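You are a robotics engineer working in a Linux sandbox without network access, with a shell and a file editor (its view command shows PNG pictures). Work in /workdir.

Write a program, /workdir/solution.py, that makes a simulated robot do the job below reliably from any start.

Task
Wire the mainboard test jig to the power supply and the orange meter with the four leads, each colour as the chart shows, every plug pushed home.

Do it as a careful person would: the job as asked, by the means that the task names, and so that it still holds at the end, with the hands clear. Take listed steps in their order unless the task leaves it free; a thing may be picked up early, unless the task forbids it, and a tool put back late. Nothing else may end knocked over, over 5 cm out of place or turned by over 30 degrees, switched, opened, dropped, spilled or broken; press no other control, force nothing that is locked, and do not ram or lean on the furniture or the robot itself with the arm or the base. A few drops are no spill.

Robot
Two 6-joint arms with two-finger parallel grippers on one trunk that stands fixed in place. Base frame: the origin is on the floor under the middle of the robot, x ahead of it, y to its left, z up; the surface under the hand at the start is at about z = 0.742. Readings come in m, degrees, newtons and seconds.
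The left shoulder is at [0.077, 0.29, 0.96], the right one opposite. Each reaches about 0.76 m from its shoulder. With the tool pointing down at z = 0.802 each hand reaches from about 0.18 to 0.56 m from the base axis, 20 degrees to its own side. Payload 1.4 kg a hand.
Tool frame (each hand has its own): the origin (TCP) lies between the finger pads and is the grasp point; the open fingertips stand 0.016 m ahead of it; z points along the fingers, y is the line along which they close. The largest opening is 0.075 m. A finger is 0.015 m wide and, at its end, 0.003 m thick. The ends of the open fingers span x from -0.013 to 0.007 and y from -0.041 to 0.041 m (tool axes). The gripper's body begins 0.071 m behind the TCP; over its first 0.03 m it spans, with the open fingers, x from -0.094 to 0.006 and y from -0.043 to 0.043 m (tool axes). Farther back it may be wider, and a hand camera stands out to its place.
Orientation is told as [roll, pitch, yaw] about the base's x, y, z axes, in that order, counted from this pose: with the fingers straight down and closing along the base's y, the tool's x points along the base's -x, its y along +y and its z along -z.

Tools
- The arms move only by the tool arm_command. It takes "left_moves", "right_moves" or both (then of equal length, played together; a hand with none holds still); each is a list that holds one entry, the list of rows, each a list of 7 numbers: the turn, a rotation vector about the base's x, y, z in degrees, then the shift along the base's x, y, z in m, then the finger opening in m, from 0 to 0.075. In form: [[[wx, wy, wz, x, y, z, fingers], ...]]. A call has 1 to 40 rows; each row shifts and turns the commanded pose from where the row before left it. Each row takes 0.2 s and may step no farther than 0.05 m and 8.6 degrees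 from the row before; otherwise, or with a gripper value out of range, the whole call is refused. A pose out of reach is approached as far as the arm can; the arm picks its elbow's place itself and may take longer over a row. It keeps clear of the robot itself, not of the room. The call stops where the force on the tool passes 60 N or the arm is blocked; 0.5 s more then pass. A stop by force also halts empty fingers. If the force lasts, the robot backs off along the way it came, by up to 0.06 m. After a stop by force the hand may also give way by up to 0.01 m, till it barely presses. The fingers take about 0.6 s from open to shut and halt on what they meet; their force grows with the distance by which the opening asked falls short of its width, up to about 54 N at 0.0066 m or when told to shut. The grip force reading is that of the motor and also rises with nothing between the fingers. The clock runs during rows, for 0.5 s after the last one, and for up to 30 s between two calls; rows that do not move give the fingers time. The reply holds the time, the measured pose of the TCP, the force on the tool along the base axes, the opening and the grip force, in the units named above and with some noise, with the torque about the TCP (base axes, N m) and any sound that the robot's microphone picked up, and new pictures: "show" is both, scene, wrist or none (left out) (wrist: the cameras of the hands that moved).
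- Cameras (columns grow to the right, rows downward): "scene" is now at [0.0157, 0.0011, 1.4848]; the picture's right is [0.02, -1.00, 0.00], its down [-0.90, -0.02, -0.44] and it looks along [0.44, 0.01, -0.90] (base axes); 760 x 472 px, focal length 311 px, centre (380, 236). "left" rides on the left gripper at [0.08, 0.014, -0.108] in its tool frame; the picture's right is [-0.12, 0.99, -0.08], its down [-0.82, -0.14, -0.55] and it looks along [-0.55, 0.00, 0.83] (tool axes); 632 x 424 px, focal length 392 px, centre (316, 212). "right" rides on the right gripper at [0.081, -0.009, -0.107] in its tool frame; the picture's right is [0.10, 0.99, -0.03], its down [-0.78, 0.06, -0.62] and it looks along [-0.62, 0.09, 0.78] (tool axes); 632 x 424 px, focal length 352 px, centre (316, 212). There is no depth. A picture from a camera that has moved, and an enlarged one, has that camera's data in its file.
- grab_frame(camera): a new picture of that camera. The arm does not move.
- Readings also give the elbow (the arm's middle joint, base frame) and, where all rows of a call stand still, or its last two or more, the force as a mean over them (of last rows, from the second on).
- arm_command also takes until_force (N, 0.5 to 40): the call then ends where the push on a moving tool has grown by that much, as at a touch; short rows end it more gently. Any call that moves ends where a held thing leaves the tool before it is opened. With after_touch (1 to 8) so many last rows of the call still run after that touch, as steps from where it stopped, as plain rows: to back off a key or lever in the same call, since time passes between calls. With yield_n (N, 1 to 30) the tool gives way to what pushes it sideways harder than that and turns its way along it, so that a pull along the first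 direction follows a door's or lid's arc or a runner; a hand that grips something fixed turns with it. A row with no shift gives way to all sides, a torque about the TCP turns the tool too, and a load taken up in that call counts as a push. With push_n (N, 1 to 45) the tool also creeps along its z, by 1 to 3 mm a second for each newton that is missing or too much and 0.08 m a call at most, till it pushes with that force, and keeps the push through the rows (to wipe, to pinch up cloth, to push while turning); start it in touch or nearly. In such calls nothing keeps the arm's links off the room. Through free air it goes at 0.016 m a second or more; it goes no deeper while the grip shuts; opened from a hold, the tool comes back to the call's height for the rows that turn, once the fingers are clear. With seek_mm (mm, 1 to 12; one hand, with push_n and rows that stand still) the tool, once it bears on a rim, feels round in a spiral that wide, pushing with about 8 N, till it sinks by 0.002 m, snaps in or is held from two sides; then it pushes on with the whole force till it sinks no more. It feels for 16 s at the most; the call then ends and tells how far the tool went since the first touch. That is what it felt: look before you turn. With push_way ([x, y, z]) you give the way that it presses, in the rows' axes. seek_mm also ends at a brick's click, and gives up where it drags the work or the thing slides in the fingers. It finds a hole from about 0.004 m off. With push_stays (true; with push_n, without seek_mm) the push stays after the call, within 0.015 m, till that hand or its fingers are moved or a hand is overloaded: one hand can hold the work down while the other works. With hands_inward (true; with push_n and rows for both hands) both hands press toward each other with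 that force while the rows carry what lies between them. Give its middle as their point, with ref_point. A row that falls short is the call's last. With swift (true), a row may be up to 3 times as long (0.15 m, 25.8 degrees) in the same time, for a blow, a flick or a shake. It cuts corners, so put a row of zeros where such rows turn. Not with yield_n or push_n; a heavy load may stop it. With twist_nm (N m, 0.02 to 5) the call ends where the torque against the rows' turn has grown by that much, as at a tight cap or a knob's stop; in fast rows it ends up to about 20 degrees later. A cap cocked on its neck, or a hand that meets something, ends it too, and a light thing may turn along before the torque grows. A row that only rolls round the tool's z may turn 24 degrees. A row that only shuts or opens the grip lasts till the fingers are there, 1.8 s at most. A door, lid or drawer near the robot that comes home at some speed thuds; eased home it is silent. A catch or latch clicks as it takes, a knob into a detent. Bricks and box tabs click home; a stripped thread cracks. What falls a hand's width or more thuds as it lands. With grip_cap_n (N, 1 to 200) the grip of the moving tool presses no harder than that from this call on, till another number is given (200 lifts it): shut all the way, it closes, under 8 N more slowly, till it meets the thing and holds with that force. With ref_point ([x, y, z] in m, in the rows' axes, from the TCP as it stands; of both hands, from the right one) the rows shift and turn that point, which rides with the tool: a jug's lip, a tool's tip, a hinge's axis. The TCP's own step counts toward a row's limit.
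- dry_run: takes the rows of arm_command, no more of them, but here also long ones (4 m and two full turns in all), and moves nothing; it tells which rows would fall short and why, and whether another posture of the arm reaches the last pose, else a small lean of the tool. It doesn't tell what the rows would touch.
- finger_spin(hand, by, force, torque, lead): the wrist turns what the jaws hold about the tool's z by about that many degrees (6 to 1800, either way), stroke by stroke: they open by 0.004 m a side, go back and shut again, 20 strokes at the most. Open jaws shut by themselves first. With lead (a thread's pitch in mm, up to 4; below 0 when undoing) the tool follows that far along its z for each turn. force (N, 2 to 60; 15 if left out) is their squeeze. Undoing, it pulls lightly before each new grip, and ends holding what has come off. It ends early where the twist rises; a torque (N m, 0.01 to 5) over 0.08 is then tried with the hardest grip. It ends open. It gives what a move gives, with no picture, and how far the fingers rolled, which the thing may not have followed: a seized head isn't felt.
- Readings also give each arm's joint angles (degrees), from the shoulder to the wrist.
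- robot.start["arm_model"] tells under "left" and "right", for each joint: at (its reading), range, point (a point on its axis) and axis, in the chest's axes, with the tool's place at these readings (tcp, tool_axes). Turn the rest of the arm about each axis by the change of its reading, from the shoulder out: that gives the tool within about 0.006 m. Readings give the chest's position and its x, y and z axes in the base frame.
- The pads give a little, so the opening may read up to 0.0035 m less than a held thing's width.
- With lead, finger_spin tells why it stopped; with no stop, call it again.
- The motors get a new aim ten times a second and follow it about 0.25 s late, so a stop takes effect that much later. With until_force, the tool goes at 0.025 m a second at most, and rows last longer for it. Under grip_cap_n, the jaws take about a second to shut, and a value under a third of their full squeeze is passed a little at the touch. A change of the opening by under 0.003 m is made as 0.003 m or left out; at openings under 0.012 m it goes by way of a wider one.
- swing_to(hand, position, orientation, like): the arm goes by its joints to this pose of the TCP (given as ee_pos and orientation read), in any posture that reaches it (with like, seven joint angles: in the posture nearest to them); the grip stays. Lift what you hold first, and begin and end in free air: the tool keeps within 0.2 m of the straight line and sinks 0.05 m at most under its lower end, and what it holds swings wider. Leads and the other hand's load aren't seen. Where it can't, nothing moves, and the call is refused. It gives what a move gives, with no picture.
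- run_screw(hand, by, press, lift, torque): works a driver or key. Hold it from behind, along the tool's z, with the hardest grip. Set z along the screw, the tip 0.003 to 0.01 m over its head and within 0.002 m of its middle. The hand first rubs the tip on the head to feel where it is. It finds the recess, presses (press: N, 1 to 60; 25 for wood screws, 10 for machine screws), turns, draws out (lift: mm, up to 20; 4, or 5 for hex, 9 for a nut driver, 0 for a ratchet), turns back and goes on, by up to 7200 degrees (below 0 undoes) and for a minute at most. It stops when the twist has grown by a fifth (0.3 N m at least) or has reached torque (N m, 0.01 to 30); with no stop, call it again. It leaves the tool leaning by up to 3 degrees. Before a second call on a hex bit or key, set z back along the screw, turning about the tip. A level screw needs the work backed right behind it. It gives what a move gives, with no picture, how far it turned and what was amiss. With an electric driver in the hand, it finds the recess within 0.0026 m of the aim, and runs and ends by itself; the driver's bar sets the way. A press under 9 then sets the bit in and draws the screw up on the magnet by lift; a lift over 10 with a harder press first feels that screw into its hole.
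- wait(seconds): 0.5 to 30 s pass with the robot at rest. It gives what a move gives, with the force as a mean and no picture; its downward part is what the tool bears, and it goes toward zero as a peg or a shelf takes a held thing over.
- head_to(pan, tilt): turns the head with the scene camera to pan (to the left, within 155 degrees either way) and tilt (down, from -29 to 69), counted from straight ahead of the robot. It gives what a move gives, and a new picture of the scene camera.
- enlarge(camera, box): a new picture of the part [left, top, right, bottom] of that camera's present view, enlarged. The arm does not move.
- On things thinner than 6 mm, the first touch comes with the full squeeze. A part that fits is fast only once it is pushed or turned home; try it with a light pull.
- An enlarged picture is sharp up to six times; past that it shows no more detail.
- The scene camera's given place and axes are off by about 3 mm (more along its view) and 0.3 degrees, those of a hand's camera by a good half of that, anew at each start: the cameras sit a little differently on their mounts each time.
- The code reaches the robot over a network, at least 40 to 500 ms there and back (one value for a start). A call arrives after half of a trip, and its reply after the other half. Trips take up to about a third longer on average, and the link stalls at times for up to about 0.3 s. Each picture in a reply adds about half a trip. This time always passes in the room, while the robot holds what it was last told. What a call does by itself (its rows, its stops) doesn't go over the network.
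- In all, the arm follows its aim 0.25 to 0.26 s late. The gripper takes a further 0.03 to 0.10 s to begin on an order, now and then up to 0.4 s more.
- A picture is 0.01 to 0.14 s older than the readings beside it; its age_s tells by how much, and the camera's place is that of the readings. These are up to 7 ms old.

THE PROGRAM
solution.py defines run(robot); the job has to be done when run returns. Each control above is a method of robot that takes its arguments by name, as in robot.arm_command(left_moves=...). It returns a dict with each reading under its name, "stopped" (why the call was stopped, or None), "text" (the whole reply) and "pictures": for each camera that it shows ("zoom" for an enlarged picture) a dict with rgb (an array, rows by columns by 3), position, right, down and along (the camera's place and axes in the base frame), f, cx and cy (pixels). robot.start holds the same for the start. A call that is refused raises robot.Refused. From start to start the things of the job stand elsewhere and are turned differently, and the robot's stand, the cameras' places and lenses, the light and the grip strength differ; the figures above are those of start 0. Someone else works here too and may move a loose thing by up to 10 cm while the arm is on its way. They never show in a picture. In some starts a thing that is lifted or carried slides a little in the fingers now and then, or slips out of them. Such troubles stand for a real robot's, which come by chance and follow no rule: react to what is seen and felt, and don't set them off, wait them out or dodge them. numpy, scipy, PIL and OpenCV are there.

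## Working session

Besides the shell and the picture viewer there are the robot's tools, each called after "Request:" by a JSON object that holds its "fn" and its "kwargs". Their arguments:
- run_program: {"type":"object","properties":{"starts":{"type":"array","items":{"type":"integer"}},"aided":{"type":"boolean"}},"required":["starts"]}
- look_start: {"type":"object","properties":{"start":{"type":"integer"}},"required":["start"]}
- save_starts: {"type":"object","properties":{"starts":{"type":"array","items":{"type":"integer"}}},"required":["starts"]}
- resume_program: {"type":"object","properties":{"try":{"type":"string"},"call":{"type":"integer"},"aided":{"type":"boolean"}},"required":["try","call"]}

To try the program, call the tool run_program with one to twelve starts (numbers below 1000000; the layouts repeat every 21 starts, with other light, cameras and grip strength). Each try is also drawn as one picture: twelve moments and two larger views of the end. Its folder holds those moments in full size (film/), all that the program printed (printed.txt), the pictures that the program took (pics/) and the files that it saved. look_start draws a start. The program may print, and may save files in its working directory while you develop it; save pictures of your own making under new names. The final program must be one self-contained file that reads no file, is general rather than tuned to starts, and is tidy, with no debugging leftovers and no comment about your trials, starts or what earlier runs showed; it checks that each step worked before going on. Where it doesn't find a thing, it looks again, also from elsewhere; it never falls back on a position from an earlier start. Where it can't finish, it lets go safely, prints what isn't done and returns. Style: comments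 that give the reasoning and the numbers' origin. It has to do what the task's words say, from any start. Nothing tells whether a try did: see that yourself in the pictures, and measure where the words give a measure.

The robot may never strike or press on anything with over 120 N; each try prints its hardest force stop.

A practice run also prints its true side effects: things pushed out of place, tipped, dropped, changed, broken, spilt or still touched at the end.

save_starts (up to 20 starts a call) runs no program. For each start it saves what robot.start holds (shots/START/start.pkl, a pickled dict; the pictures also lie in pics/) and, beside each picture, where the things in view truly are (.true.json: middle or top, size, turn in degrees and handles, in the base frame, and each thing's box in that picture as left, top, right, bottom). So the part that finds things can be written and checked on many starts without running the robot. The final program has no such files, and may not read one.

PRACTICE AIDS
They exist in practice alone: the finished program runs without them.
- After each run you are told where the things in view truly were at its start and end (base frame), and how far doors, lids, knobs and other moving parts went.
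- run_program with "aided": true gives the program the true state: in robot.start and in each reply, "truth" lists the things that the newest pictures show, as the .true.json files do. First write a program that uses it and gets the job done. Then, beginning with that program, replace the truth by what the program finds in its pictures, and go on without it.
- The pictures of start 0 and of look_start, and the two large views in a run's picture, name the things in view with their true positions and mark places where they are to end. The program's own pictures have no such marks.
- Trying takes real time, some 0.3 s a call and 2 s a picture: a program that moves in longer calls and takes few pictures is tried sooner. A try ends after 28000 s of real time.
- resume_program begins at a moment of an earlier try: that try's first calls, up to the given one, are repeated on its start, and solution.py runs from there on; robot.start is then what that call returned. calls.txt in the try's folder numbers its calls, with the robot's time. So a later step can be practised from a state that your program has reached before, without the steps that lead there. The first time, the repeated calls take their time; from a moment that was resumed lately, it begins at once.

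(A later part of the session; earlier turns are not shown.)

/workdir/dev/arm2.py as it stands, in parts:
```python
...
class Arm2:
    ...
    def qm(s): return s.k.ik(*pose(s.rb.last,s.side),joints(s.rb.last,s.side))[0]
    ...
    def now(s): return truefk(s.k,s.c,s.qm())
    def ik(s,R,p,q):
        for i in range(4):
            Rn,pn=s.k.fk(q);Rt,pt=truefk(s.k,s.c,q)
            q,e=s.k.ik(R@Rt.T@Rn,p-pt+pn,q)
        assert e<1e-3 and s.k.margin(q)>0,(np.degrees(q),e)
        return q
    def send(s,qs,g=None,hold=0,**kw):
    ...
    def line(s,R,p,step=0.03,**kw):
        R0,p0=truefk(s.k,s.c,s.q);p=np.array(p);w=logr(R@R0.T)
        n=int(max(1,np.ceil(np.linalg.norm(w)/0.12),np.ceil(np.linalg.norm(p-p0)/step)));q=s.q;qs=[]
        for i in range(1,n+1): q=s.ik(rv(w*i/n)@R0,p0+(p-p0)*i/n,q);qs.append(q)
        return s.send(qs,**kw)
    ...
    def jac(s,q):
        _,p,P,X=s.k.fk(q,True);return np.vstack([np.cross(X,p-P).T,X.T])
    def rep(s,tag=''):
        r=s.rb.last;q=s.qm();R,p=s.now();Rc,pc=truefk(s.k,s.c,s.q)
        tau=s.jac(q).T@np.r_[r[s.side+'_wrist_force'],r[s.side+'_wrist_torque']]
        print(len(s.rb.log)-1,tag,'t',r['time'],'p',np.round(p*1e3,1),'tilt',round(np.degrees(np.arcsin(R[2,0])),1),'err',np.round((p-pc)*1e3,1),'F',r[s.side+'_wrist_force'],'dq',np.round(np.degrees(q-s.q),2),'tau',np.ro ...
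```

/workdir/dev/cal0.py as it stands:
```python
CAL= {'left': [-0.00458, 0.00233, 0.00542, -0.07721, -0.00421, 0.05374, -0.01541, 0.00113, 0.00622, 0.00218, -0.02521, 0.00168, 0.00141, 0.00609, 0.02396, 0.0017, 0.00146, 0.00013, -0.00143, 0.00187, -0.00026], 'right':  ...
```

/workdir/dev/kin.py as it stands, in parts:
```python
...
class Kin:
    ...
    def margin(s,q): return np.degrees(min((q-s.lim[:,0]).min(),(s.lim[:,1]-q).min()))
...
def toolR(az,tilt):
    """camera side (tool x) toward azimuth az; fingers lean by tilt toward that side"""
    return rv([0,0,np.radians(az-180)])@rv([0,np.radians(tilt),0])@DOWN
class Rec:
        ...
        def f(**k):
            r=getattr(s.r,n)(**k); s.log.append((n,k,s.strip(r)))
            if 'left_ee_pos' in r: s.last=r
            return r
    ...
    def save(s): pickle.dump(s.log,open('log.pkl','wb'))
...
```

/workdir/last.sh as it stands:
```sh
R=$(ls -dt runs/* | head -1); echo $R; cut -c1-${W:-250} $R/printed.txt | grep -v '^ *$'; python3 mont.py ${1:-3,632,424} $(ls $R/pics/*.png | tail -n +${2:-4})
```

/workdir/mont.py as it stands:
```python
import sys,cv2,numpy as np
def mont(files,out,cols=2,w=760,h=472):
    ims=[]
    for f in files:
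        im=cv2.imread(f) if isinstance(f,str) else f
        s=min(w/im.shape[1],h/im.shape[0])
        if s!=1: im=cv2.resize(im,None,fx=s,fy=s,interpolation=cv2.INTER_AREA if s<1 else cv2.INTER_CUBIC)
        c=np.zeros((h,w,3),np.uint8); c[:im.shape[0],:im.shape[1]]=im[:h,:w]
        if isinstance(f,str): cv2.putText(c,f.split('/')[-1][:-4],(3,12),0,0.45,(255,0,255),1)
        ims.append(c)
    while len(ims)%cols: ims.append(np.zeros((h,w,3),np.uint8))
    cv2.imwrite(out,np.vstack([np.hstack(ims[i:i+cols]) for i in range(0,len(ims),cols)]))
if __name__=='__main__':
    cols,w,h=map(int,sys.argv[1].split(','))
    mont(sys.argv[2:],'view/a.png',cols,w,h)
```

```bash
cd /workdir && cat dev/ba.py dev/fitm.py dev/fitc.py
```

```text
import sys; sys.path.insert(0,'dev')
from util import *
from kin import *
from scipy.optimize import least_squares
from scipy.sparse import lil_matrix
run=sys.argv[1]; zt=float(sys.argv[2]); r0=list(map(float,sys.argv[3:7]))
Z=[load(f) for f in sorted(glob.glob(run+'/pics/*zoom.png'))]
log=pickle.load(open(run+'/log.pkl','rb'))
zj=zt+0.028
a,b=onz(Z[1],r0[:2],zj),onz(Z[1],r0[2:],zj); ex=unit(b-a); ez=np.array([0,0,1.]); ey=np.cross(ez,ex); o=(a+b)/2
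print('jig',o,np.linalg.norm(b-a))
H=[]
for side in('left','right'):
    fs=[f for f in sorted(glob.glob(run+f'/pics/*{side}.png'))]
    rs=[l[2] for l in log if side in l[2]['pictures']]
    assert len(fs)==len(rs)
    for f,r in zip(fs,rs):
        p=load(f);p['r']=r;p['side']=side;H.append(p)
gray=lambda i:cv2.cvtColor(i,cv2.COLOR_RGB2GRAY)
planes=[(Z[1],o+ey*0.04+ez*0.004,ex,-ey,620,300,0.0005),(Z[2],o+ey*0.185+ez*0.13,ex,-unit(ez+0.15*ey),600,440,0.0007)]
sift=cv2.SIFT_create(contrastThreshold=0.02)
def moved(p,x):
    R=rv(x[:3]);q=dict(p)
    for k in('right','down','along'): q[k]=R@p[k]
    q['position']=p['position']+x[3:];return q
LM=[];REF=[]
for z,oo,e1,e2,w,h,res in planes:
    im=gray(ortho(z,oo,e1,e2,w,h,res));k,d=sift.detectAndCompute(im,None);uv=np.array([x.pt for x in k])
    X=oo+(uv[:,:1]-w/2)*res*e1+(uv[:,1:]-h/2)*res*e2
    REF.append((uv,d,len(LM),np.array([x.angle for x in k])));LM+=list(X)
LM=np.array(LM);C=Z[1]['position'];D=(LM-C)/np.linalg.norm(LM-C,axis=1)[:,None]
xs=np.zeros((len(H),6));dep=np.zeros(len(LM))
for rnd in range(3):
    obs=[]
    for i,p in enumerate(H):
        q=moved(p,xs[i])
        for (z,oo,e1,e2,w,h,res),(uv0,d0,off,an) in zip(planes,REF):
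            im=gray(ortho(q,oo,e1,e2,w,h,res));k,d=sift.detectAndCompute(im,None)
            if d is None or len(k)<5: continue
            m=[a for a,b in cv2.BFMatcher().knnMatch(d,d0,2) if a.distance<0.85*b.distance and abs((k[a.queryIdx].angle-an[a.trainIdx]+180)%360-180)<25 and np.linalg.norm(k[a.queryIdx].pt-uv0[a.trainIdx])<120]
            if len(m)<10: continue
            A=np.array([k[a.queryIdx].pt for a in m]);I=np.array([a.trainIdx for a in m])
            Hm,inl=cv2.findHomography(A,uv0[I],cv2.RANSAC,14 if off==0 else 3)
            if Hm is None or inl.sum()<10: continue
            inl=inl[:,0]>0;A=A[inl];I=I[inl]
            px=proj(q,oo+(A[:,:1]-w/2)*res*e1+(A[:,1:]-h/2)*res*e2)
            obs+=[(i,j+off,*u) for j,u in zip(I,px)]
    obs=np.array(obs);pi=obs[:,0].astype(int);li=obs[:,1].astype(int);n=len(H)*6
    def f(x):
        X=LM+D*x[n:,None];out=np.zeros((len(obs),2))
        for i,p in enumerate(H):
            s=pi==i; out[s]=proj(moved(p,x[i*6:i*6+6]),X[li[s]])-obs[s,2:]
        return np.r_[out.ravel(),x[:n]*np.tile([3,3,3,30,30,30],len(H)),x[n:]*np.where((np.arange(len(LM))<REF[1][2])&((LM-o)@ey<0.012),300,1)]
    S=lil_matrix((2*len(obs)+n+len(LM),n+len(LM)))
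    for k in range(len(obs)): S[2*k:2*k+2,pi[k]*6:pi[k]*6+6]=1;S[2*k:2*k+2,n+li[k]]=1
    for k in range(n+len(LM)): S[2*len(obs)+k,k]=1
    from scipy.optimize._numdiff import approx_derivative,group_columns
    import scipy.sparse as sp,scipy.sparse.linalg as spl
    S=S.tocsr();G=group_columns(S);x=np.r_[xs.ravel(),dep]
    for it in range(25):
        r=f(x);Jm=approx_derivative(f,x,method='2-point',sparsity=(S,G));c=max(0.5,30*0.7**it) if rnd==0 else max(.5,5*.7**it)
        w=np.r_[1/(1+(r[:2*len(obs)]/c)**2),np.ones(n+len(LM))];A=Jm.T@sp.diags(w)@Jm
        x=x-spl.spsolve((A+sp.diags(A.diagonal()*1e-7+1)).tocsc(),Jm.T@(w*r))
    xs=x[:n].reshape(-1,6);dep=x[n:]
    e=np.linalg.norm(f(x)[:2*len(obs)].reshape(-1,2),axis=1);print('round',rnd,len(obs),np.median(e))
out=[]
for i,p in enumerate(H):
    R,t=pose(p['r'],p['side']);Q=rv(xs[i,:3]);tt=p['position']+xs[i,3:]+Q@(t-p['position'])
    s=pi==i
    print(p['file'][-13:],(li[s]<REF[1][2]).sum(),(li[s]>=REF[1][2]).sum(),np.round(np.median(e[s]),2),'q',np.degrees(joints(p['r'],p['side'])),'dp',np.round((tt-t)*1e3,1),'rot',np.round(np.degrees(xs[i,:3]),1),'tool',np.round(np.degrees(R.T@xs[i,:3]),1))
    if s.sum()>40 and np.median(e[s])<0.8: out.append((p['side'],joints(p['r'],p['side']),R,t,Q@R,tt,p['r']))
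pickle.dump((log[0][2],out),open(run+'/true.pkl','wb'))
X=LM+D*dep[:,None];cnt=np.bincount(li,minlength=len(LM));ok=cnt>=3;B=(X-o)@np.c_[ex,ey,ez]
ch=ok&(np.arange(len(LM))>=REF[1][2]);print('chart plane y=',np.linalg.lstsq(np.c_[B[ch,0],B[ch,2],np.ones(ch.sum())],B[ch,1],rcond=None)[0])
pc=ok&~ch&(B[:,1]>0.04);print('pcb z',np.percentile(B[pc,2],[10,50,90]))
import sys; sys.path.insert(0,'dev')
from util import *
from kin import *
from scipy.optimize import least_squares
for run in sys.argv[1:]:
  st,out=pickle.load(open(run+'/true.pkl','rb'))
  for side in('left','right'):
    k=Kin(st,side);D=[o for o in out if o[0]==side]
    A=[];b=[]
    for _,q,R,t,Rt,tt,r in D:
        _,p,P,X=k.fk(q,True);Jm=np.vstack([np.cross(X,t-P).T,X.T])
        ms=[(1.2,(P[1]+P[2])/2,1),(1.0,(P[2]+P[3])/2,2),(.45,P[3]*.3+P[4]*.7,3),(.4,P[5],4),(.7,p+R@[-.03,0,-.09],5)]
        tau=np.array([sum(m*9.8*np.cross(c-P[j],[0,0,-1])@X[j] for m,c,l in ms if l>=j) for j in range(6)])
        tf=Jm.T@np.r_[r[side+'_wrist_force'],r[side+'_wrist_torque']]
        E=np.eye(3);Z=0*E
        cols=dict(off=Jm,bt=np.vstack([E,Z]),br=np.vstack([np.cross(E,t-P[0]).T,E])[:,:2],tr=np.vstack([Z,R])[:,:2],tt=np.vstack([R,Z]),sag=(Jm*tau)[:,1:5],gain=Jm*(q-np.radians([20,20,90,50,90,0])),play=Jm*np.sign(tf),gplay=(Jm*np.tanh(tau/0.02))[:,3:])
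        A.append(cols);b.append(np.r_[tt-t,logr(Rt@R.T)])
    W=np.tile([1e3]*3+[57.3*3]*3,len(D));b=np.concatenate(b)
    print(run,side,len(D))
    for keys in (['off'],['off','bt'],['off','bt','sag'],['off','bt','br'],['off','bt','tt','tr'],['off','bt','tt','tr','br'],['off','bt','tt','tr','br','sag'],['off','bt','tt','tr','br','gain'],['off','bt','tt','tr','br','sag','play'],['off','bt','tt','tr','br','sag','gplay']):
        M=np.vstack([np.hstack([a[x] for x in keys]) for a in A]);x=np.linalg.lstsq(M*W[:,None],b*W,rcond=None)[0];r=((M@x-b)).reshape(-1,6)
        i=0;s=''
        for kk in keys:
            n=A[0][kk].shape[1];s+=f" {kk}{np.round(x[i:i+n]*(1e3 if kk in('bt','tt') else 57.3),2)}";i+=n
        print('  ',np.round(r[:,:3].std(0)*1e3,1),np.round(r[:,3:].std(0)*57.3,2),s)
import sys; sys.path.insert(0,'dev')
from util import *
from kin import *
exec(open('dev/arm2.py').read())
from scipy.optimize import least_squares
st,out=pickle.load(open(sys.argv[1]+'/true.pkl','rb'));C={}
for side in('left','right'):
    k=Kin(st,side);D=[o for o in out if o[0]==side]
    sg=np.r_[[.01]*3,[.05]*3,[.015]*3,[.01]*2,.002,.004,.01,.02,[.003]*3,[.003]*3]
    def f(c):
        r=[]
        for _,q,R,t,Rt,tt,_r in D:
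            q=k.ik(R,t,q)[0];Rm,pm=truefk(k,c,q);r+=[*(pm+Rm@c[15:18]-tt)/.0007,*logr(Rm@rv(c[18:21])@Rt.T)/.003]
        return np.r_[r,c/sg]
    c=least_squares(f,np.zeros(21)).x;C[side]=[round(float(v),5) for v in c]
print('CAL=',C)
```

```bash
cd /workdir && python3 mont.py 3,760,472 $(for i in 0 1 2 3 4 5; do ls shots/$i/pics/*scene.png; done); ls shots/0/pics; cat shots/0/pics/*scene.true.json | head -80
```

```text
000_left.json
000_left.png
000_left.true.json
000_right.json
000_right.png
000_right.true.json
000_scene.json
000_scene.png
000_scene.true.json
{"time_s": 0.0, "things": [{"name": "red patch lead", "centre": [0.354, 0.104, 0.746], "corners": [[0.401, -0.094, 0.748], [0.401, -0.094, 0.748], [0.355, 0.303, 0.748], [0.355, 0.303, 0.748]], "top_z": 0.748, "box": [267, 226, 418, 252]}, {"name": "red banana plug", "centre": [0.37, 0.329, 0.748], "size": [0.012, 0.012, 0.045], "yaw": -29.0, "tilt": 90, "foot_top_z": [0.742, 0.754], "box": [251, 230, 267, 241]}, {"name": "red banana plug", "centre": [0.407, -0.123, 0.748], "size": [0.012, 0.012, 0.045], "yaw": 12.0, "tilt": 90, "foot_top_z": [0.742, 0.754], "box": [418, 222, 438, 228]}, {"name": "yellow patch lead", "centre": [0.354, -0.127, 0.746], "corners": [[0.401, -0.311, 0.748], [0.391, 0.063, 0.748], [0.391, 0.063, 0.748], [0.401, -0.311, 0.748]], "top_z": 0.751, "box": [360, 227, 500, 257]}, {"name": "yellow banana plug", "centre": [0.399, 0.093, 0.748], "size": [0.012, 0.012, 0.045], "yaw": -15.0, "tilt": 90, "foot_top_z": [0.742, 0.754], "box": [341, 223, 360, 230]}, {"name": "yellow banana plug", "centre": [0.399, -0.341, 0.748], "size": [0.012, 0.012, 0.045], "yaw": -5.0, "tilt": 90, "foot_top_z": [0.742, 0.754], "box": [500, 226, 521, 232]}, {"name": "black patch lead", "centre": [0.28, 0.0, 0.746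], "corners": [[0.235, -0.192, 0.748], [0.255, 0.194, 0.748], [0.255, 0.194, 0.748], [0.235, -0.192, 0.748]], "top_z": 0.748, "box": [304, 258, 461, 289]}, {"name": "black banana plug", "centre": [0.246, 0.223, 0.748], "size": [0.012, 0.012, 0.045], "yaw": 17.0, "tilt": 90, "foot_top_z": [0.742, 0.754], "box": [282, 276, 304, 283]}, {"name": "black banana plug", "centre": [0.23, -0.222, 0.748], "size": [0.012, 0.012, 0.045], "yaw": -9.0, "tilt": 90, "foot_top_z": [0.742, 0.754], "box": [461, 287, 484, 293]}, {"name": "blue patch lead", "centre": [0.266, -0.128, 0.745], "corners": [[0.301, -0.312, 0.748], [0.25, 0.067, 0.748], [0.25, 0.067, 0.748], [0.253, -0.27, 0.744]], "top_z": 0.748, "box": [356, 263, 507, 286]}, {"name": "blue banana plug", "centre": [0.234, 0.092, 0.748], "size": [0.012, 0.012, 0.045], "yaw": 33.0, "tilt": 90, "foot_top_z": [0.742, 0.754], "box": [336, 279, 357, 291]}, {"name": "blue banana plug", "centre": [0.318, -0.337, 0.748], "size": [0.012, 0.012, 0.045], "yaw": 33.0, "tilt": 90, "foot_top_z": [0.742, 0.754], "box": [507, 253, 523, 265]}, {"name": "small power supply", "centre": [0.447, 0.247, 0.806], "size": [0.113, 0.15, 0.126], "yaw": -87.0, "tilt": 0, "foot_top_z": [0.743, 0.869], "box": [253, 160, 315, 232]}, {"name": "orange meter", "centre": [0.504, -0.289, 0.76], "size": [0.084, 0.146, 0.036], "yaw": -86.0, "tilt": 0, "foot_top_z": [0.743, 0.778], "box": [476, 168, 511, 218]}]}
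```

View /workdir/view/a.png

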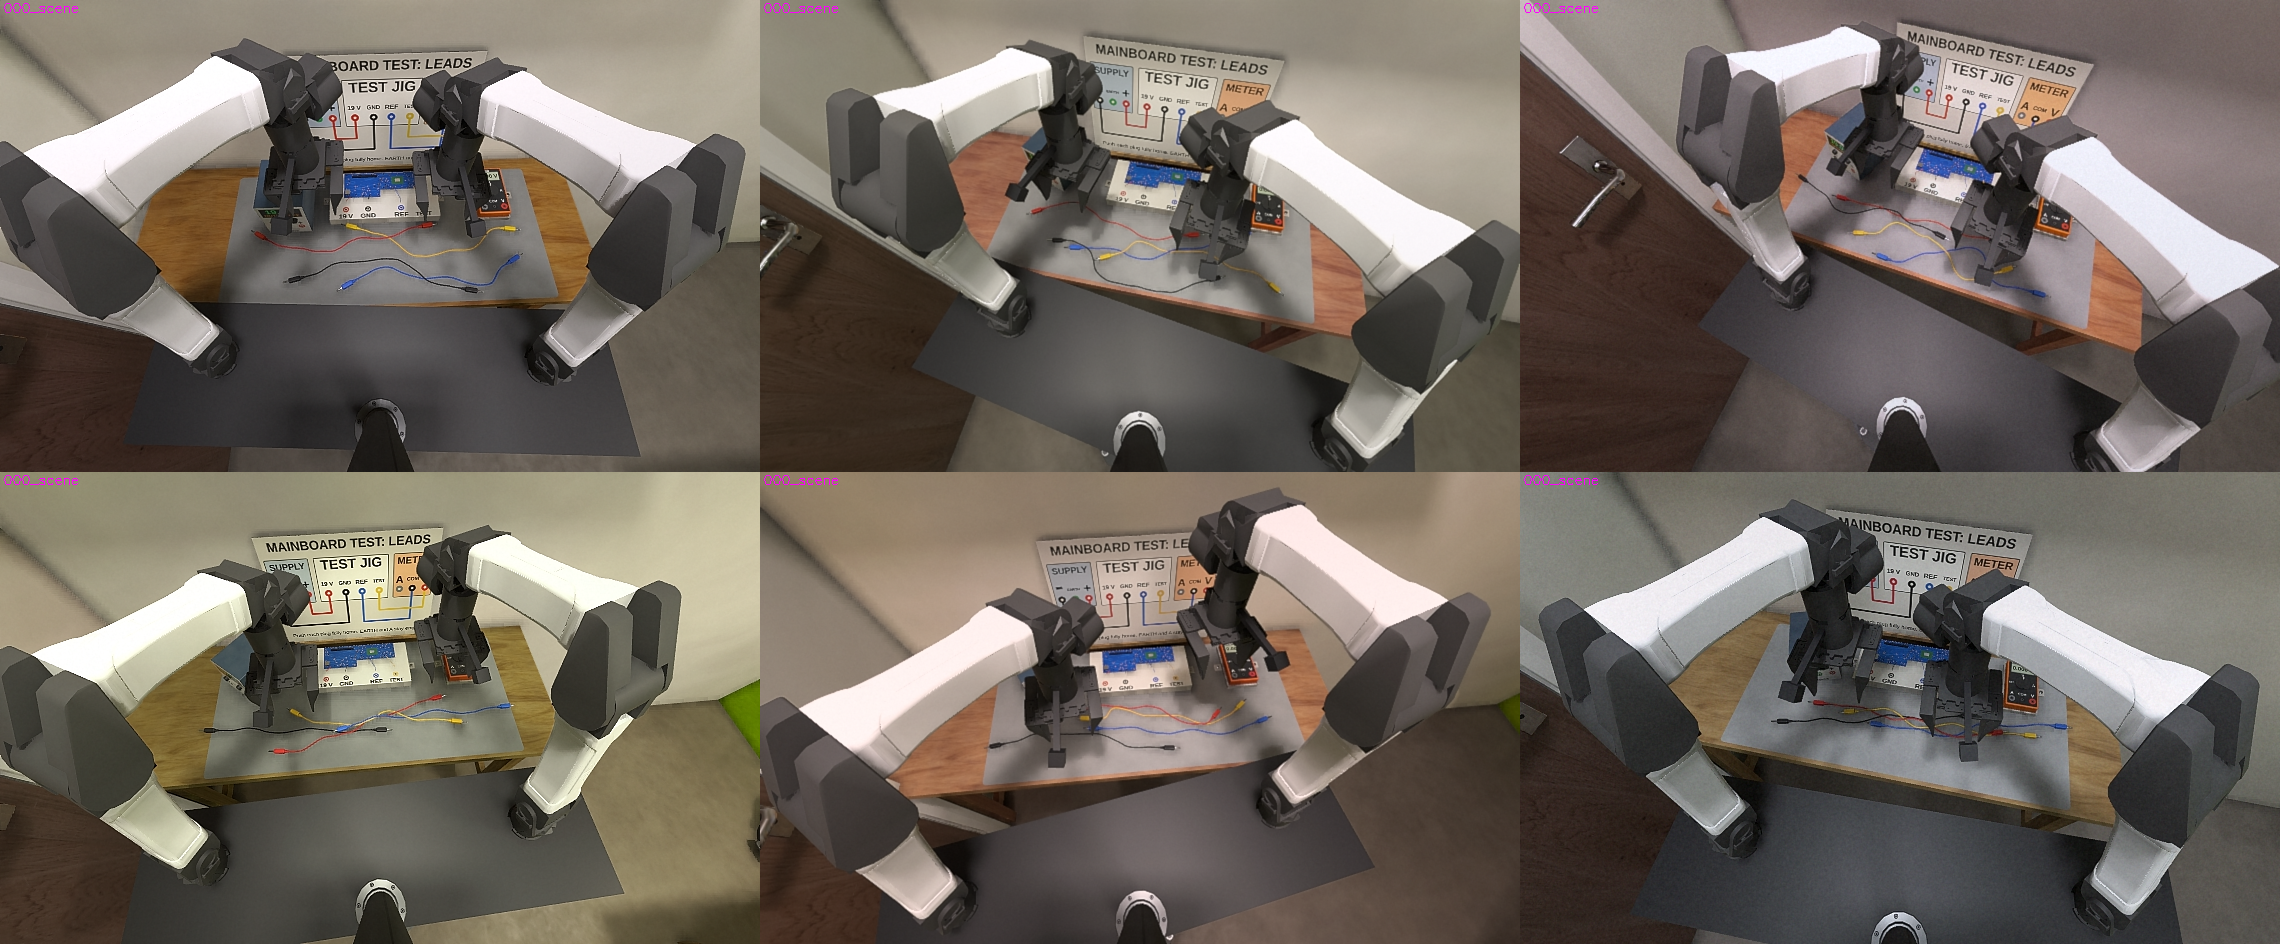

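```bash
cd /workdir && cat > dev/e6.py <<'EOF'
def tr(rb,r,name='blue banana'):
    print('   TRUTH',[(t['centre'],t.get('yaw'),t.get('tilt')) for t in r.get('truth',[]) if name in t['name']])
K=np.array([230,230,230,14,14,11.])
def run(robot):
    np.set_printoptions(precision=4,suppress=True,linewidth=250)
    rb=Rec(robot); L=Arm2(rb,'left',CAL['left']); A=Arm2(rb,'right',CAL['right']);A.g=0
    s=np.array([0.4450,-0.0468,0.7725])
    R=toolR(184,-58);tip=np.array([-0.53,0,0.848])*0.012+np.array([0.848,0,0.53])*0.0365
    p=s-R@tip
    A.q=A.ik(R,p+[0,0,0.005],A.q)
    p=np.array([0.4303,-0.0477,0.811])
    def load(q,F): return A.jac(q).T@np.r_[F,np.cross(R@tip,F)]/K
    qd=A.ik(R,p+[0,0,0.002],A.q);A.send([A.ik(R,p+[0,0,0.006],A.q)]*2+[qd])
    for i in range(5):
        e=A.now()[1]-p
        if np.linalg.norm(e[:2])<0.0004:break
        A.send([A.q+0.7*(qd-A.qm())])
    A.rep(f'== it{i}');b=A.q-qd
    for F in (3,6,9,12,12,15,15,18,18,21,24,27,30,34,38,42):
        pz=p.copy();pz[2]=A.now()[1][2]
        q=A.ik(R,pz,A.q)
        r=A.send([q+b+load(q,np.array([0,0,-F]))],hold=2);A.rep(F)
        if F in (9,21,30,42):
            r=rb.grab_frame(camera='left');tr(rb,r)
    pz=p.copy();pz[2]=A.now()[1][2]
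    q=A.ik(R,pz,A.q);A.send([q+b],hold=2);A.rep('unload')
    A.send([q+b],g=0.022,hold=2,show='wrist');A.rep('open')
    r=rb.grab_frame(camera='left');tr(rb,r)
    A.line(R,pz+[0.03,0,0.02],hold=1,show='wrist');A.rep('back')
    r=rb.grab_frame(camera='left');tr(rb,r)
    A.line(R,pz+[0.03,0,0.10],hold=1,show='both');A.rep('up')
    r=rb.grab_frame(camera='left');tr(rb,r)
    rb.save()
    print(' '*3000)
EOF
cat dev/kin.py dev/arm2.py dev/cal0.py dev/e6.py > solution.py
```

```text
(no output)
```

Request:
{"fn": "resume_program", "kwargs": {"try": "007_start0", "call": 10, "aided": true}}

```text
start 0: the program crashed; ended at 44 s after 16 calls; force stops 1, the hardest at 61 N; side effects: rig blue lead b is still touched; picture: runs/011_start0/film.png
truly, at the start (base frame, m): red patch lead middle [0.354, 0.104, 0.746]; red banana plug middle [0.37, 0.329, 0.748], turned -29.0 degrees; red banana plug middle [0.407, -0.123, 0.748], turned 12.0 degrees; yellow patch lead middle [0.354, -0.127, 0.746]; yellow banana plug middle [0.399, 0.093, 0.748], turned -15.0 degrees; yellow banana plug middle [0.399, -0.341, 0.748], turned -5.0 degrees; black patch lead middle [0.28, 0.0, 0.746]; black banana plug middle [0.246, 0.223, 0.748], turned 17.0 degrees; black banana plug middle [0.23, -0.222, 0.748], turned -9.0 degrees; blue patch lead middle [0.266, -0.128, 0.745]; blue banana plug middle [0.234, 0.092, 0.748], turned 33.0 degrees; blue banana plug middle [0.318, -0.337, 0.748], turned 33.0 degrees; small power supply middle [0.447, 0.247, 0.806], turned -87.0 degrees; orange meter middle [0.504, -0.289, 0.76], turned -86.0 degrees
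truly, at the end (base frame, m): red patch lead middle [0.354, 0.104, 0.746]; red banana plug middle [0.37, 0.329, 0.748], turned -29.0 degrees; red banana plug middle [0.407, -0.123, 0.748], turned 12.0 degrees; yellow patch lead middle [0.354, -0.127, 0.746]; yellow banana plug middle [0.399, 0.093, 0.748], turned -15.0 degrees; black patch lead middle [0.284, -0.002, 0.746]; black banana plug middle [0.246, 0.223, 0.748], turned 17.0 degrees; black banana plug middle [0.229, -0.224, 0.748], turned -21.0 degrees; blue patch lead middle [0.344, 0.005, 0.767]; blue banana plug middle [0.23, 0.124, 0.748], turned -1.0 degrees; blue banana plug middle [0.444, -0.045, 0.779], turned -87.0 degrees; small power supply middle [0.455, 0.24, 0.806], turned -68.0 degrees; orange meter middle [0.504, -0.289, 0.76], turned -86.0 degrees
7.45 -3.24 -1.89  0.77 -0.02] g 0.0109 54.0
   !! ['heard: snap']
8 15 t 36.0 p [428.2 -51.1 790.5] tilt -57.8 err [34.  19.8 36.4] F [-2.3, 0.7, 16.3] dq [  0.06  -1.11  -0.59 -10.23   3.53   0.01] tau [ 0.8  -6.75 -4.07 -2.27  0.59  0.03] g 0.0109 53.7
9 15 t 37.3 p [428.  -51.6 788. ] tilt -57.9 err [33.8 19.3 38.1] F [-8.2, -2.1, 24.6] dq [ 0.1  -1.47 -0.5  -9.95  3.72 -0.09] tau [ 1.26 -8.99 -3.68 -2.26  0.88 -0.04] g 0.0109 54.4
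10 18 t 38.5 p [426.8 -53.4 784.1] tilt -57.8 err [40.5 22.8 43.8] F [-12.1, -2.8, 32.8] dq [  0.11  -1.76  -0.41 -12.     4.47  -0.32] tau [  1.95 -11.71  -4.38  -2.81   1.07  -0.02] g 0.0109 53.8
11 18 t 39.8 p [427.5 -53.4 783.8] tilt -58.4 err [41.3 22.9 47.3] F [-19.5, -4.5, 38.7] dq [  0.3   -2.17  -0.38 -11.97   5.21  -0.32] tau [  3.05 -13.03  -3.35  -2.59   1.14   0.11] g 0.0109 54.7
12 21 t 41.0 p [425.2 -55.1 781.6] tilt -58.0 err [47.  26.6 52.1] F [-16.7, -3.8, 40.8] dq [  0.41  -2.49  -0.24 -13.76   6.    -0.23] tau [  2.62 -14.22  -4.76  -3.26   1.37   0.06] g 0.0109 53.7
   TRUTH [([0.23, 0.124, 0.748], -1.0, 90), ([0.444, -0.046, 0.779], -87.0, 1)]
14 24 t 42.5 p [425.3 -55.8 780.2] tilt -58.1 err [55.4 31.5 59. ] F [-21.5, -5.5, 49.1] dq [  0.48  -2.9   -0.51 -15.44   7.    -0.27] tau [  3.22 -16.86  -5.07  -3.7    1.72   0.01] g 0.0109 54.1
   !! ['stops so far: 1, the hardest at 61 N', 'stopped in row 2 (right hand): the force on the tool passed its limit at 61 N (the readings are from after the stop); the commanded pose is now the measured one']
15 27 t 43.4 p [431.5 -49.7 792.6] tilt -61.3 err [0. 0. 0.] F [-15.5, -3.9, 19.5] dq [0. 0. 0. 0. 0. 0.] tau [ 2.39 -5.67  0.31 -0.46  0.46  0.01] g 0.0109 53.9
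Traceback (most recent call last):
  File "solution.py", line 134, in run
    r=A.send([q+b+load(q,np.array([0,0,-F]))],hold=2);A.rep(F)
  File "solution.py", line 93, in send
    r=s.rb.arm_command(**{s.side+'_moves':[rows[:40]]},**kw); rows=rows[40:]
  File "solution.py", line 45, in f
    r=getattr(s.r,n)(**k); s.log.append((n,k,s.strip(r)))
Refused: row 1 steps farther than a row can; nothing moved
```

```bash
cd /workdir && bash last.sh 3,632,424 1
```

```text
runs/011_start0
1 == it0 t 28.4 p [430.4 -47.8 812.6] tilt -57.8 err [ 0.1 -0.1 -0.4] F [1.2, 1.5, 0.3] dq [ 0.03  0.1  -0.23  0.35  0.04 -0.45] tau [ 0.27 -0.34 -0.73 -0.29 -0.14  0.01] g 0.0109 53.8
2 3 t 29.6 p [429.1 -48.1 809.8] tilt -57.4 err [5.5 3.8 6.1] F [0.8, -0.1, 3.5] dq [ 0.06 -0.01 -0.44 -1.4   0.46 -0.44] tau [-0.21 -1.51 -1.16 -0.55  0.26 -0.11] g 0.0109 53.8
3 6 t 30.9 p [429.5 -47.7 806.2] tilt -58.0 err [12.9  8.6 13.9] F [3.3, 1.5, 3.7] dq [ 0.06 -0.02 -0.23 -4.74  1.13 -0.17] tau [-0.23 -2.19 -2.46 -1.22  0.2  -0.  ] g 0.0109 53.7
4 9 t 32.1 p [428.5 -47.7 803.5] tilt -58.0 err [19.  13.2 23. ] F [3.0, 0.2, 8.5] dq [ 0.19 -0.63 -0.27 -6.52  1.86  0.12] tau [-0.66 -4.08 -3.42 -1.76  0.6  -0.03] g 0.0109 53.5
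   TRUTH [([0.23, 0.124, 0.748], -1.0, 90), ([0.444, -0.046, 0.789], -86.0, 0)]
6 12 t 33.6 p [427.9 -48.7 797.5] tilt -57.3 err [25.9 17.1 27.5] F [1.5, 1.1, 12.0] dq [ 0.02 -0.6  -0.72 -7.85  2.09  0.2 ] tau [ 0.07 -5.53 -4.23 -2.23  0.46  0.08] g 0.0109 54.2
7 12 t 34.8 p [429.1 -50.4 795. ] tilt -57.8 err [27.1 15.5 30.9] F [-6.5, -1.7, 20.0] dq [ 0.15 -0.99 -0.86 -7.41  3.28  0.13] tau [ 0.97 -7.45 -3.24 -1.89  0.77 -0.02] g 0.0109 54.0
   !! ['heard: snap']
8 15 t 36.0 p [428.2 -51.1 790.5] tilt -57.8 err [34.  19.8 36.4] F [-2.3, 0.7, 16.3] dq [  0.06  -1.11  -0.59 -10.23   3.53   0.01] tau [ 0.8  -6.75 -4.07 -2.27  0.59  0.03] g 0.0109 53.7
9 15 t 37.3 p [428.  -51.6 788. ] tilt -57.9 err [33.8 19.3 38.1] F [-8.2, -2.1, 24.6] dq [ 0.1  -1.47 -0.5  -9.95  3.72 -0.09] tau [ 1.26 -8.99 -3.68 -2.26  0.88 -0.04] g 0.0109 54.4
10 18 t 38.5 p [426.8 -53.4 784.1] tilt -57.8 err [40.5 22.8 43.8] F [-12.1, -2.8, 32.8] dq [  0.11  -1.76  -0.41 -12.     4.47  -0.32] tau [  1.95 -11.71  -4.38  -2.81   1.07  -0.02] g 0.0109 53.8
11 18 t 39.8 p [427.5 -53.4 783.8] tilt -58.4 err [41.3 22.9 47.3] F [-19.5, -4.5, 38.7] dq [  0.3   -2.17  -0.38 -11.97   5.21  -0.32] tau [  3.05 -13.03  -3.35  -2.59   1.14   0.11] g 0.0109 54.7
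12 21 t 41.0 p [425.2 -55.1 781.6] tilt -58.0 err [47.  26.6 52.1] F [-16.7, -3.8, 40.8] dq [  0.41  -2.49  -0.24 -13.76   6.    -0.23] tau [  2.62 -14.22  -4.76  -3.26   1.37   0.06] g 0.0109 53.7
   TRUTH [([0.23, 0.124, 0.748], -1.0, 90), ([0.444, -0.046, 0.779], -87.0, 1)]
14 24 t 42.5 p [425.3 -55.8 780.2] tilt -58.1 err [55.4 31.5 59. ] F [-21.5, -5.5, 49.1] dq [  0.48  -2.9   -0.51 -15.44   7.    -0.27] tau [  3.22 -16.86  -5.07  -3.7    1.72   0.01] g 0.0109 54.1
   !! ['stops so far: 1, the hardest at 61 N', 'stopped in row 2 (right hand): the force on the tool passed its limit at 61 N (the readings are from after the stop); the commanded pose is now the measured one']
15 27 t 43.4 p [431.5 -49.7 792.6] tilt -61.3 err [0. 0. 0.] F [-15.5, -3.9, 19.5] dq [0. 0. 0. 0. 0. 0.] tau [ 2.39 -5.67  0.31 -0.46  0.46  0.01] g 0.0109 53.9
Traceback (most recent call last):
  File "solution.py", line 134, in run
    r=A.send([q+b+load(q,np.array([0,0,-F]))],hold=2);A.rep(F)
  File "solution.py", line 93, in send
    r=s.rb.arm_command(**{s.side+'_moves':[rows[:40]]},**kw); rows=rows[40:]
  File "solution.py", line 45, in f
    r=getattr(s.r,n)(**k); s.log.append((n,k,s.strip(r)))
Refused: row 1 steps farther than a row can; nothing moved
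```

View /workdir/view/a.png

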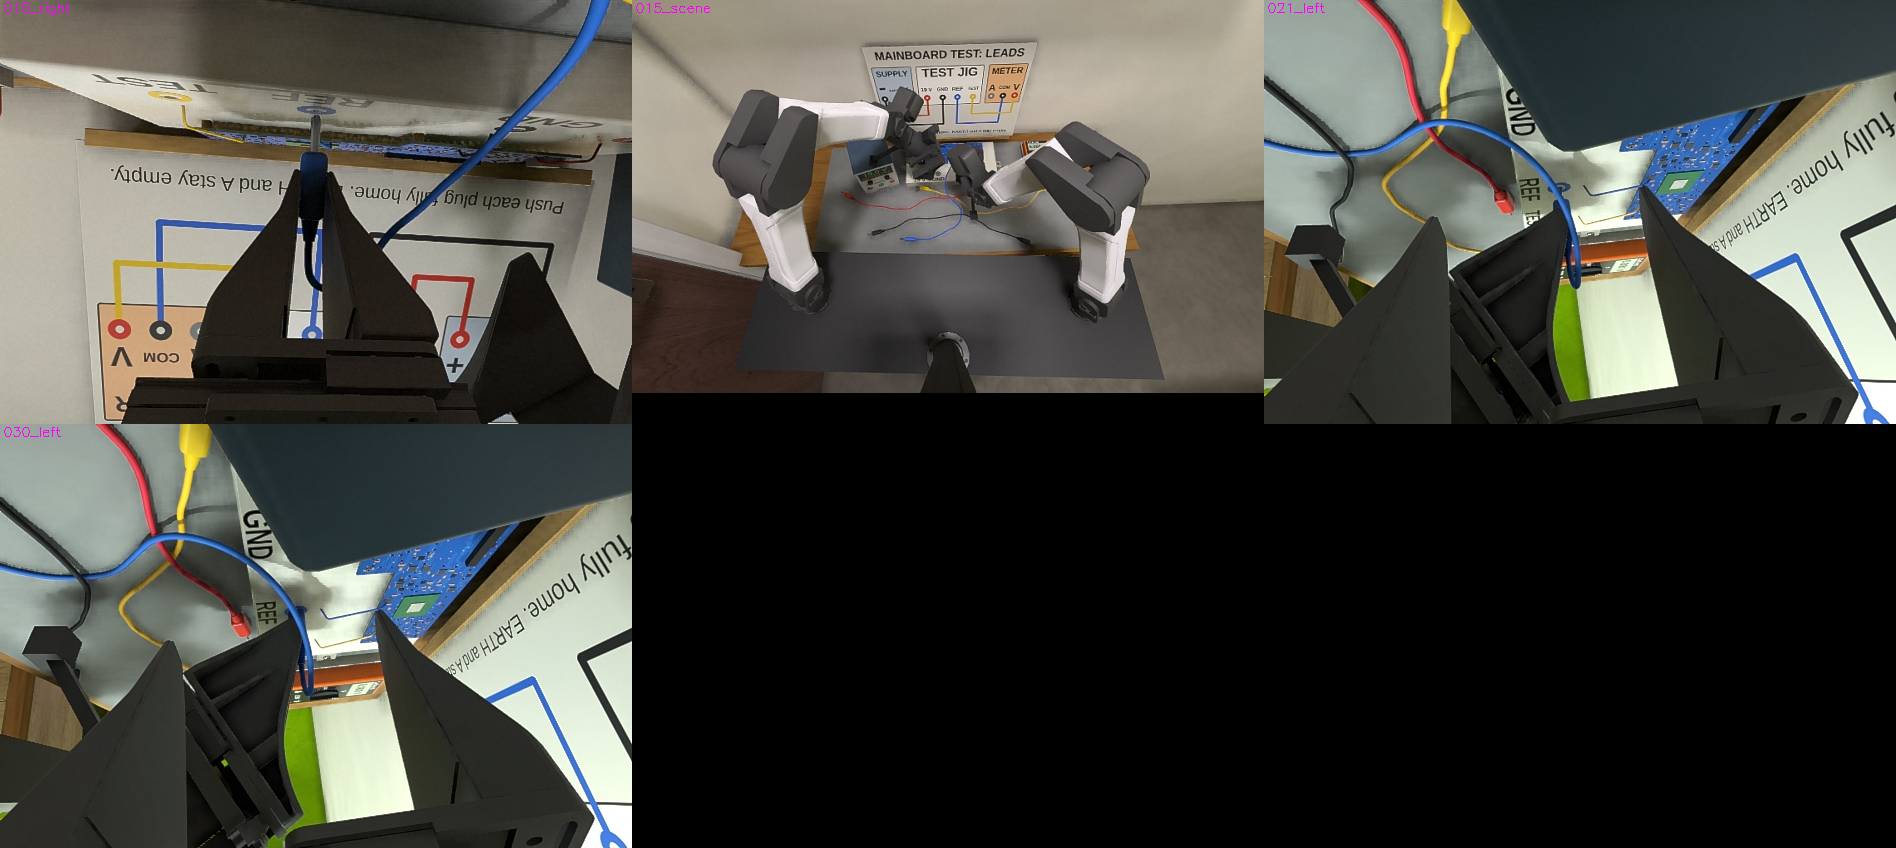

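```bash
cd /workdir && cat > dev/t5.py <<'EOF'
import sys; sys.path.insert(0,'dev')
from util import *
from kin import *
def best(k,R,p):
    b=(-99,None)
    for q0 in ([0,20,80,60,90,0],[30,40,120,40,60,60],[-30,40,120,40,120,-60],[0,0,40,0,90,0],[0,20,80,60,90,110],[0,20,80,60,90,-110]):
        q,e=k.ik(R,p,np.radians(q0))
        q=(q+np.pi)%(2*np.pi)-np.pi
        if e<1e-3 and k.margin(q)>b[0]: b=(k.margin(q),q)
    return b
for s in range(11):
    st=pickle.load(open(f'shots/{s}/start.pkl','rb'))
    T=[t for f in glob.glob(f'shots/{s}/pics/*.true.json') for t in json.load(open(f))['things']]
    S=[t for t in T if t['name']=='small power supply' and abs(t['centre'][1])<.6]
    if not S: print(s,'none');continue
    t=S[0];a=np.radians(t['yaw']-90);n=np.array([np.cos(a),np.sin(a),0]);c=np.array(t['centre']);f=c+n*t['size'][1]/2;f[2]=t['foot_top_z'][0]+0.035
    print(s,'face',f,'normal az',t['yaw']-90)
    for side in('left','right'):
        k=Kin(st,side)
        for nm,R in(('B45',toolR(t['yaw']-90,-45)),('A32',toolR(t['yaw']+90,32))):
            out=[]
            for lat in(-.033,.033):
              for d in (0.022,0.07):
                m,q=best(k,R,f+n*d+np.cross([0,0,1],n)*lat+[0,0,.011]);out.append(round(m))
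            print('    ',side,nm,out,None if q is None else np.round(np.degrees(q)))
print(json.dumps(st['arm_model']))
EOF
python3 dev/t5.py
```

```text
0 face [0.3721 0.2431 0.778 ] normal az -177.0
     left B45 [12, 2, 18, 9] [ 32.   3. 166. -28. 114.  26.]
     left A32 [-50, -45, -33, -24] [  40.   10.  170.  -25.  111. -142.]
     right B45 [-99, -99, 43, 46] [ 73.  64.  55.  42. 131.  62.]
     right A32 [-99, -99, 3, 9] [  77.   67.   56.   47.  121. -109.]
1 face [0.4371 0.4541 0.778 ] normal az -192.0
     left B45 [50, 43, 36, 29] [-35.  16. 146. -16.  59. -38.]
     left A32 [-12, -5, -21, -12] [-42.  21. 149. -10.  65. 130.]
     right B45 [-99, -99, -99, -99] None
     right A32 [-99, -99, -99, -99] None
2 face [0.4394 0.437  0.767 ] normal az -193.0
     left B45 [47, 40, 35, 27] [-33.  18. 148. -21.  60. -36.]
     left A32 [-14, -6, -23, -14] [-39.  23. 151. -15.  65. 132.]
     right B45 [-99, -99, -99, -99] None
     right A32 [-99, -99, -99, -99] None
3 face [0.4891 0.3295 0.774 ] normal az -222.0
     left B45 [50, 47, 47, 42] [-21.  24. 133.  -1.  51. -54.]
     left A32 [0, 8, -5, 4] [-27.  29. 133.   5.  60. 114.]
     right B45 [-99, -99, -99, -99] None
     right A32 [-99, -99, -99, -99] None
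4 face [0.4947 0.1028 0.782 ] normal az -163.0
     left B45 [56, 51, 53, 50] [ 43.  37. 108.   9. 128.  51.]
     left A32 [-13, -6, -7, -1] [  48.   40.  109.   16.  119. -119.]
     right B45 [62, 62, 69, 67] [ 48.  42. 101.  -4. 111.  23.]
     right A32 [-29, -26, -36, -33] [  51.   42.  108.    3.  107. -151.]
5 face [0.4676 0.2951 0.781 ] normal az -163.0
     left B45 [33, 22, 40, 31] [ 17.  18. 144. -22. 113.  26.]
     left A32 [-44, -40, -33, -27] [  22.   21.  149.  -16.  110. -145.]
     right B45 [-99, -99, -99, -99] None
     right A32 [-99, -99, -99, -18] [  66.   78.   34.   45.  113. -136.]
6 face [0.4281 0.4768 0.766 ] normal az -195.0
     left B45 [52, 49, 39, 33] [-42.  21. 142. -12.  54. -47.]
     left A32 [-5, 4, -11, -2] [-49.  26. 143.  -5.  62. 120.]
     right B45 [-99, -99, -99, -99] None
     right A32 [-99, -99, -99, -99] None
7 face [0.5533 0.1284 0.779 ] normal az -166.0
     left B45 [62, 57, 58, 56] [ 35.  40. 103.   3. 122.  39.]
     left A32 [-25, -20, -19, -14] [  39.   42.  107.   10.  115. -132.]
     right B45 [28, 55, 55, 65] [ 46.  53.  79.   7. 112.  24.]
     right A32 [-29, -26, -35, -32] [  48.   52.   87.   13.  107. -150.]
8 face [0.2632 0.3965 0.784 ] normal az -133.0
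     left B45 [-99, -99, 4, 2] [ 19. -16. 173.   1. 130.  57.]
     left A32 [-99, -99, -4, 2] [ 36.   1. 173.   2. 122. -98.]
     right B45 [-99, -99, -99, 35] [ 78.  74.  37.  28. 111.  23.]
     right A32 [-99, -99, -99, -33] [  80.   68.   54.   30.  107. -151.]
9 face [0.521  0.2017 0.774 ] normal az -187.0
     left B45 [50, 37, 52, 39] [ 20.  25. 136. -25.  99.  10.]
     left A32 [-61, -61, -51, -49] [  22.   27.  142.  -20.   98. -167.]
     right B45 [-99, -99, -99, -99] None
     right A32 [-99, -99, -99, -99] None
10 face [0.4473 0.2508 0.776 ] normal az -117.0
     left B45 [34, 22, 33, 23] [ 30.  43.  96.  45. 135.  95.]
     left A32 [31, 41, 31, 39] [ 36.  48.  95.  43. 122. -79.]
     right B45 [48, 62, 39, 59] [ 49.  59.  70.   7.  80. -10.]
     right A32 [-56, -56, -50, -49] [ 48.  56.  81.  12.  82. 167.]
{"left": {"at": [40.56, 10.16, 0.0, 85.66, 83.98, 89.71, 40.3], "range": [[-148.0, 173.0], [-88.0, 118.0], [0.0, 0.0], [2.0, 175.0], [-88.0, 88.0], [2.0, 178.0], [-118.0, 118.0]], "point": [[0.06, 0.3, -0.0409], [0.0752, 0.287, 0.0], [0.0752, 0.287, 0.0], [0.1106, 0.2567, 0.2599], [0.3004, 0.0943, 0.2947], [0.3306, 0.0684, 0.2208], [0.3006, 0.0939, 0.1854]], "axis": [[0.0, 0.0, -1.0], [0.6502, 0.7598, 0.0], [0.0, 0.0, 0.0], [0.6502, 0.7598, 0.0], [0.6502, 0.7598, 0.0], [0.7598, -0.6502, 0.0035], [0.0006, 0.0061, 1.0]], "slides": [false, false, false, false, false, false, false], "tcp": [0.2565, 0.0933, 0.0544], "tool_axes": [[-1.0, 0.0045, 0.0005], [0.0045, 1.0, -0.0061], [-0.0006, -0.0061, -1.0]]}, "right": {"at": [33.24, 19.58, 0.0, 83.75, 76.48, 90.21, 32.99], "range": [[-148.0, 173.0], [-88.0, 118.0], [0.0, 0.0], [2.0, 175.0], [-88.0, 88.0], [2.0, 178.0], [-118.0, 118.0]], "point": [[0.06, -0.3, -0.0409], [0.0767, -0.289, 0.0], [0.0767, -0.289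, 0.0], [0.1507, -0.2405, 0.2487], [0.3617, -0.1023, 0.2506], [0.3949, -0.0805, 0.1767], [0.3621, -0.1022, 0.1413]], "axis": [[0.0, 0.0, 1.0], [-0.5482, 0.8364, 0.0], [0.0, 0.0, 0.0], [-0.5482, 0.8364, 0.0], [-0.5482, 0.8364, 0.0], [-0.8364, -0.5481, -0.0033], [0.0048, -0.0013, -1.0]], "slides": [false, false, false, false, false, false, false], "tcp": [0.3187, -0.1025, 0.0101], "tool_axes": [[-1.0, -0.0044, -0.0048], [-0.0044, 1.0, -0.0013], [0.0048, -0.0013, -1.0]]}}
```

```bash
cd /workdir && cat > dev/t6.py <<'EOF'
exec(open('dev/t5.py').read().split('for s in range')[0])
st=pickle.load(open(f'shots/0/start.pkl','rb'));k=Kin(st,'left')
for p in ([0.25,0.22,0.76],[0.3,0.1,.76],[0.4,0.09,.76],[.35,-.1,.76],[0.35,0.35,.76],[.35,.5,.76]):
  print(p, 'to shoulder',round(np.degrees(np.arctan2(.3-p[1],.06-p[0]))%360))
  print('   pin az ',' '.join(f'{a:4d}' for a in range(0,360,15)))
  for nm,f in (('A29',lambda a:toolR(a,29)),('A10',lambda a:toolR(a,10)),('B0 ',lambda a:toolR(a+180,0)),('B45',lambda a:toolR(a+180,-45))):
    print('   ',nm,'  ',' '.join(f'{round(best(k,f(a),np.array(p))[0]):4d}' for a in range(0,360,15)))
EOF
python3 dev/t6.py
```

```text
[0.25, 0.22, 0.76] to shoulder 157
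   pin az     0   15   30   45   60   75   90  105  120  135  150  165  180  195  210  225  240  255  270  285  300  315  330  345
    A29     -99    4   13   23   32   40   48   44   39   36   35   35   37   40   44   47   40   32   23   13    3  -71  -84  -99
    A10     -28   -8   10   20   26   31   35   39   42   44   45   45   44   42   39   35   30   25   20    9   -9  -29  -51  -50
    B0       34   33   31   29   27   24   17    1  -16  -34  -53  -52  -33  -15    2   18   24   27   29   32   33   34   35   35
    B45      -4    2   11   21    5  -10  -23  -34  -43  -51  -58  -58  -50  -42  -33  -23  -10    6   21   11    2   -5  -99  -99
[0.3, 0.1, 0.76] to shoulder 140
   pin az     0   15   30   45   60   75   90  105  120  135  150  165  180  195  210  225  240  255  270  285  300  315  330  345
    A29      -7   13   30   46   46   36   28   21   17   15   15   18   23   30   39   49   42   25    7  -13  -34  -55  -48  -27
    A10     -12    5   21   36   50   51   48   44   42   41   42   43   45   49   53   46   32   16    0  -18  -36  -55  -49  -31
    B0       57   58   55   41   26   11   -5  -22  -39  -56  -51  -33  -16    0   16   31   46   57   57   56   56   55   55   56
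    B45      25   34   34   13   -5  -19  -31  -42  -51  -59  -57  -48  -39  -28  -15    0   19   41   31   23   18   16   16   20
[0.4, 0.09, 0.76] to shoulder 148
   pin az     0   15   30   45   60   75   90  105  120  135  150  165  180  195  210  225  240  255  270  285  300  315  330  345
    A29     -22   -3   15   33   40   26   14    1  -99  -99  -99  -99  -99    4   16   30   43   29   11   -8  -27  -45  -60  -41
    A10     -24   -7    9   25   40   41   36   31   27   25   24   25   28   32   37   42   37   22    6  -11  -28  -46  -60  -42
    B0       43   44   46   47   33   18    2  -14  -30  -47  -60  -43  -27  -10    6   21   36   47   45   44   43   42   42   42
    B45      43   50   45   29    9   -9  -23  -35  -45  -54  -99  -52  -43  -32  -20   -5   13   34   46   48   42   38   37   39
[0.35, -0.1, 0.76] to shoulder 126
   pin az     0   15   30   45   60   75   90  105  120  135  150  165  180  195  210  225  240  255  270  285  300  315  330  345
    A29       2   20   29  -99  -99  -99  -99  -99  -99  -99  -99  -99  -99  -99    8   33   16   -2  -20  -38  -55  -52  -34  -16
    A10      -1   15   30   22    6  -99  -99  -99  -99  -99  -99  -99  -99   11   24   27   12   -4  -21  -38  -55  -52  -34  -17
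    B0       20   25   28   24    9   -7  -23  -39  -55  -52  -36  -20   -4   12   27   28   24   20   15    9  -99  -99    7   16
    B45      49   43   22  -99  -99  -99  -99  -99  -99  -99  -99  -99  -99  -99    3   27   45   50   59   65   63   63   66   57
[0.35, 0.35, 0.76] to shoulder 190
   pin az     0   15   30   45   60   75   90  105  120  135  150  165  180  195  210  225  240  255  270  285  300  315  330  345
    A29     -48  -54  -32  -11    9   27   43   51   41   33   26   22   19   19   21   25   31   38   48   48   32   14   -5  -26
    A10     -49  -55  -36  -17    1   17   32   47   55   51   48   46   44   44   45   47   50   54   51   37   22    6  -12  -30
    B0       58   58   57   56   54   52   46   31   16    0  -16  -33  -51  -56  -38  -21   -4   11   27   42   51   53   56   57
    B45      12   12   14   19   27   37   18   -1  -16  -28  -39  -48  -57  -59  -51  -42  -32  -20   -6   12   33   30   21   15
[0.35, 0.5, 0.76] to shoulder 215
   pin az     0   15   30   45   60   75   90  105  120  135  150  165  180  195  210  225  240  255  270  285  300  315  330  345
    A29     -16  -36  -56  -48  -28   -9   10   28   45   40   29   19   12    7    4    5    8   15   23   33   45   38   21    3
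    A10     -20  -38  -56  -49  -31  -13    4   20   35   50   46   41   38   36   35   35   36   39   43   48   44   29   14   -3
    B0       51   50   50   50   50   51   52   54   40   25    9   -7  -23  -40  -57  -50  -33  -16    0   15   31   45   53   52
    B45      32   27   25   26   29   35   43   36   15   -4  -19  -31  -41  -51  -59  -56  -47  -37  -26  -13    3   23   44   40
```

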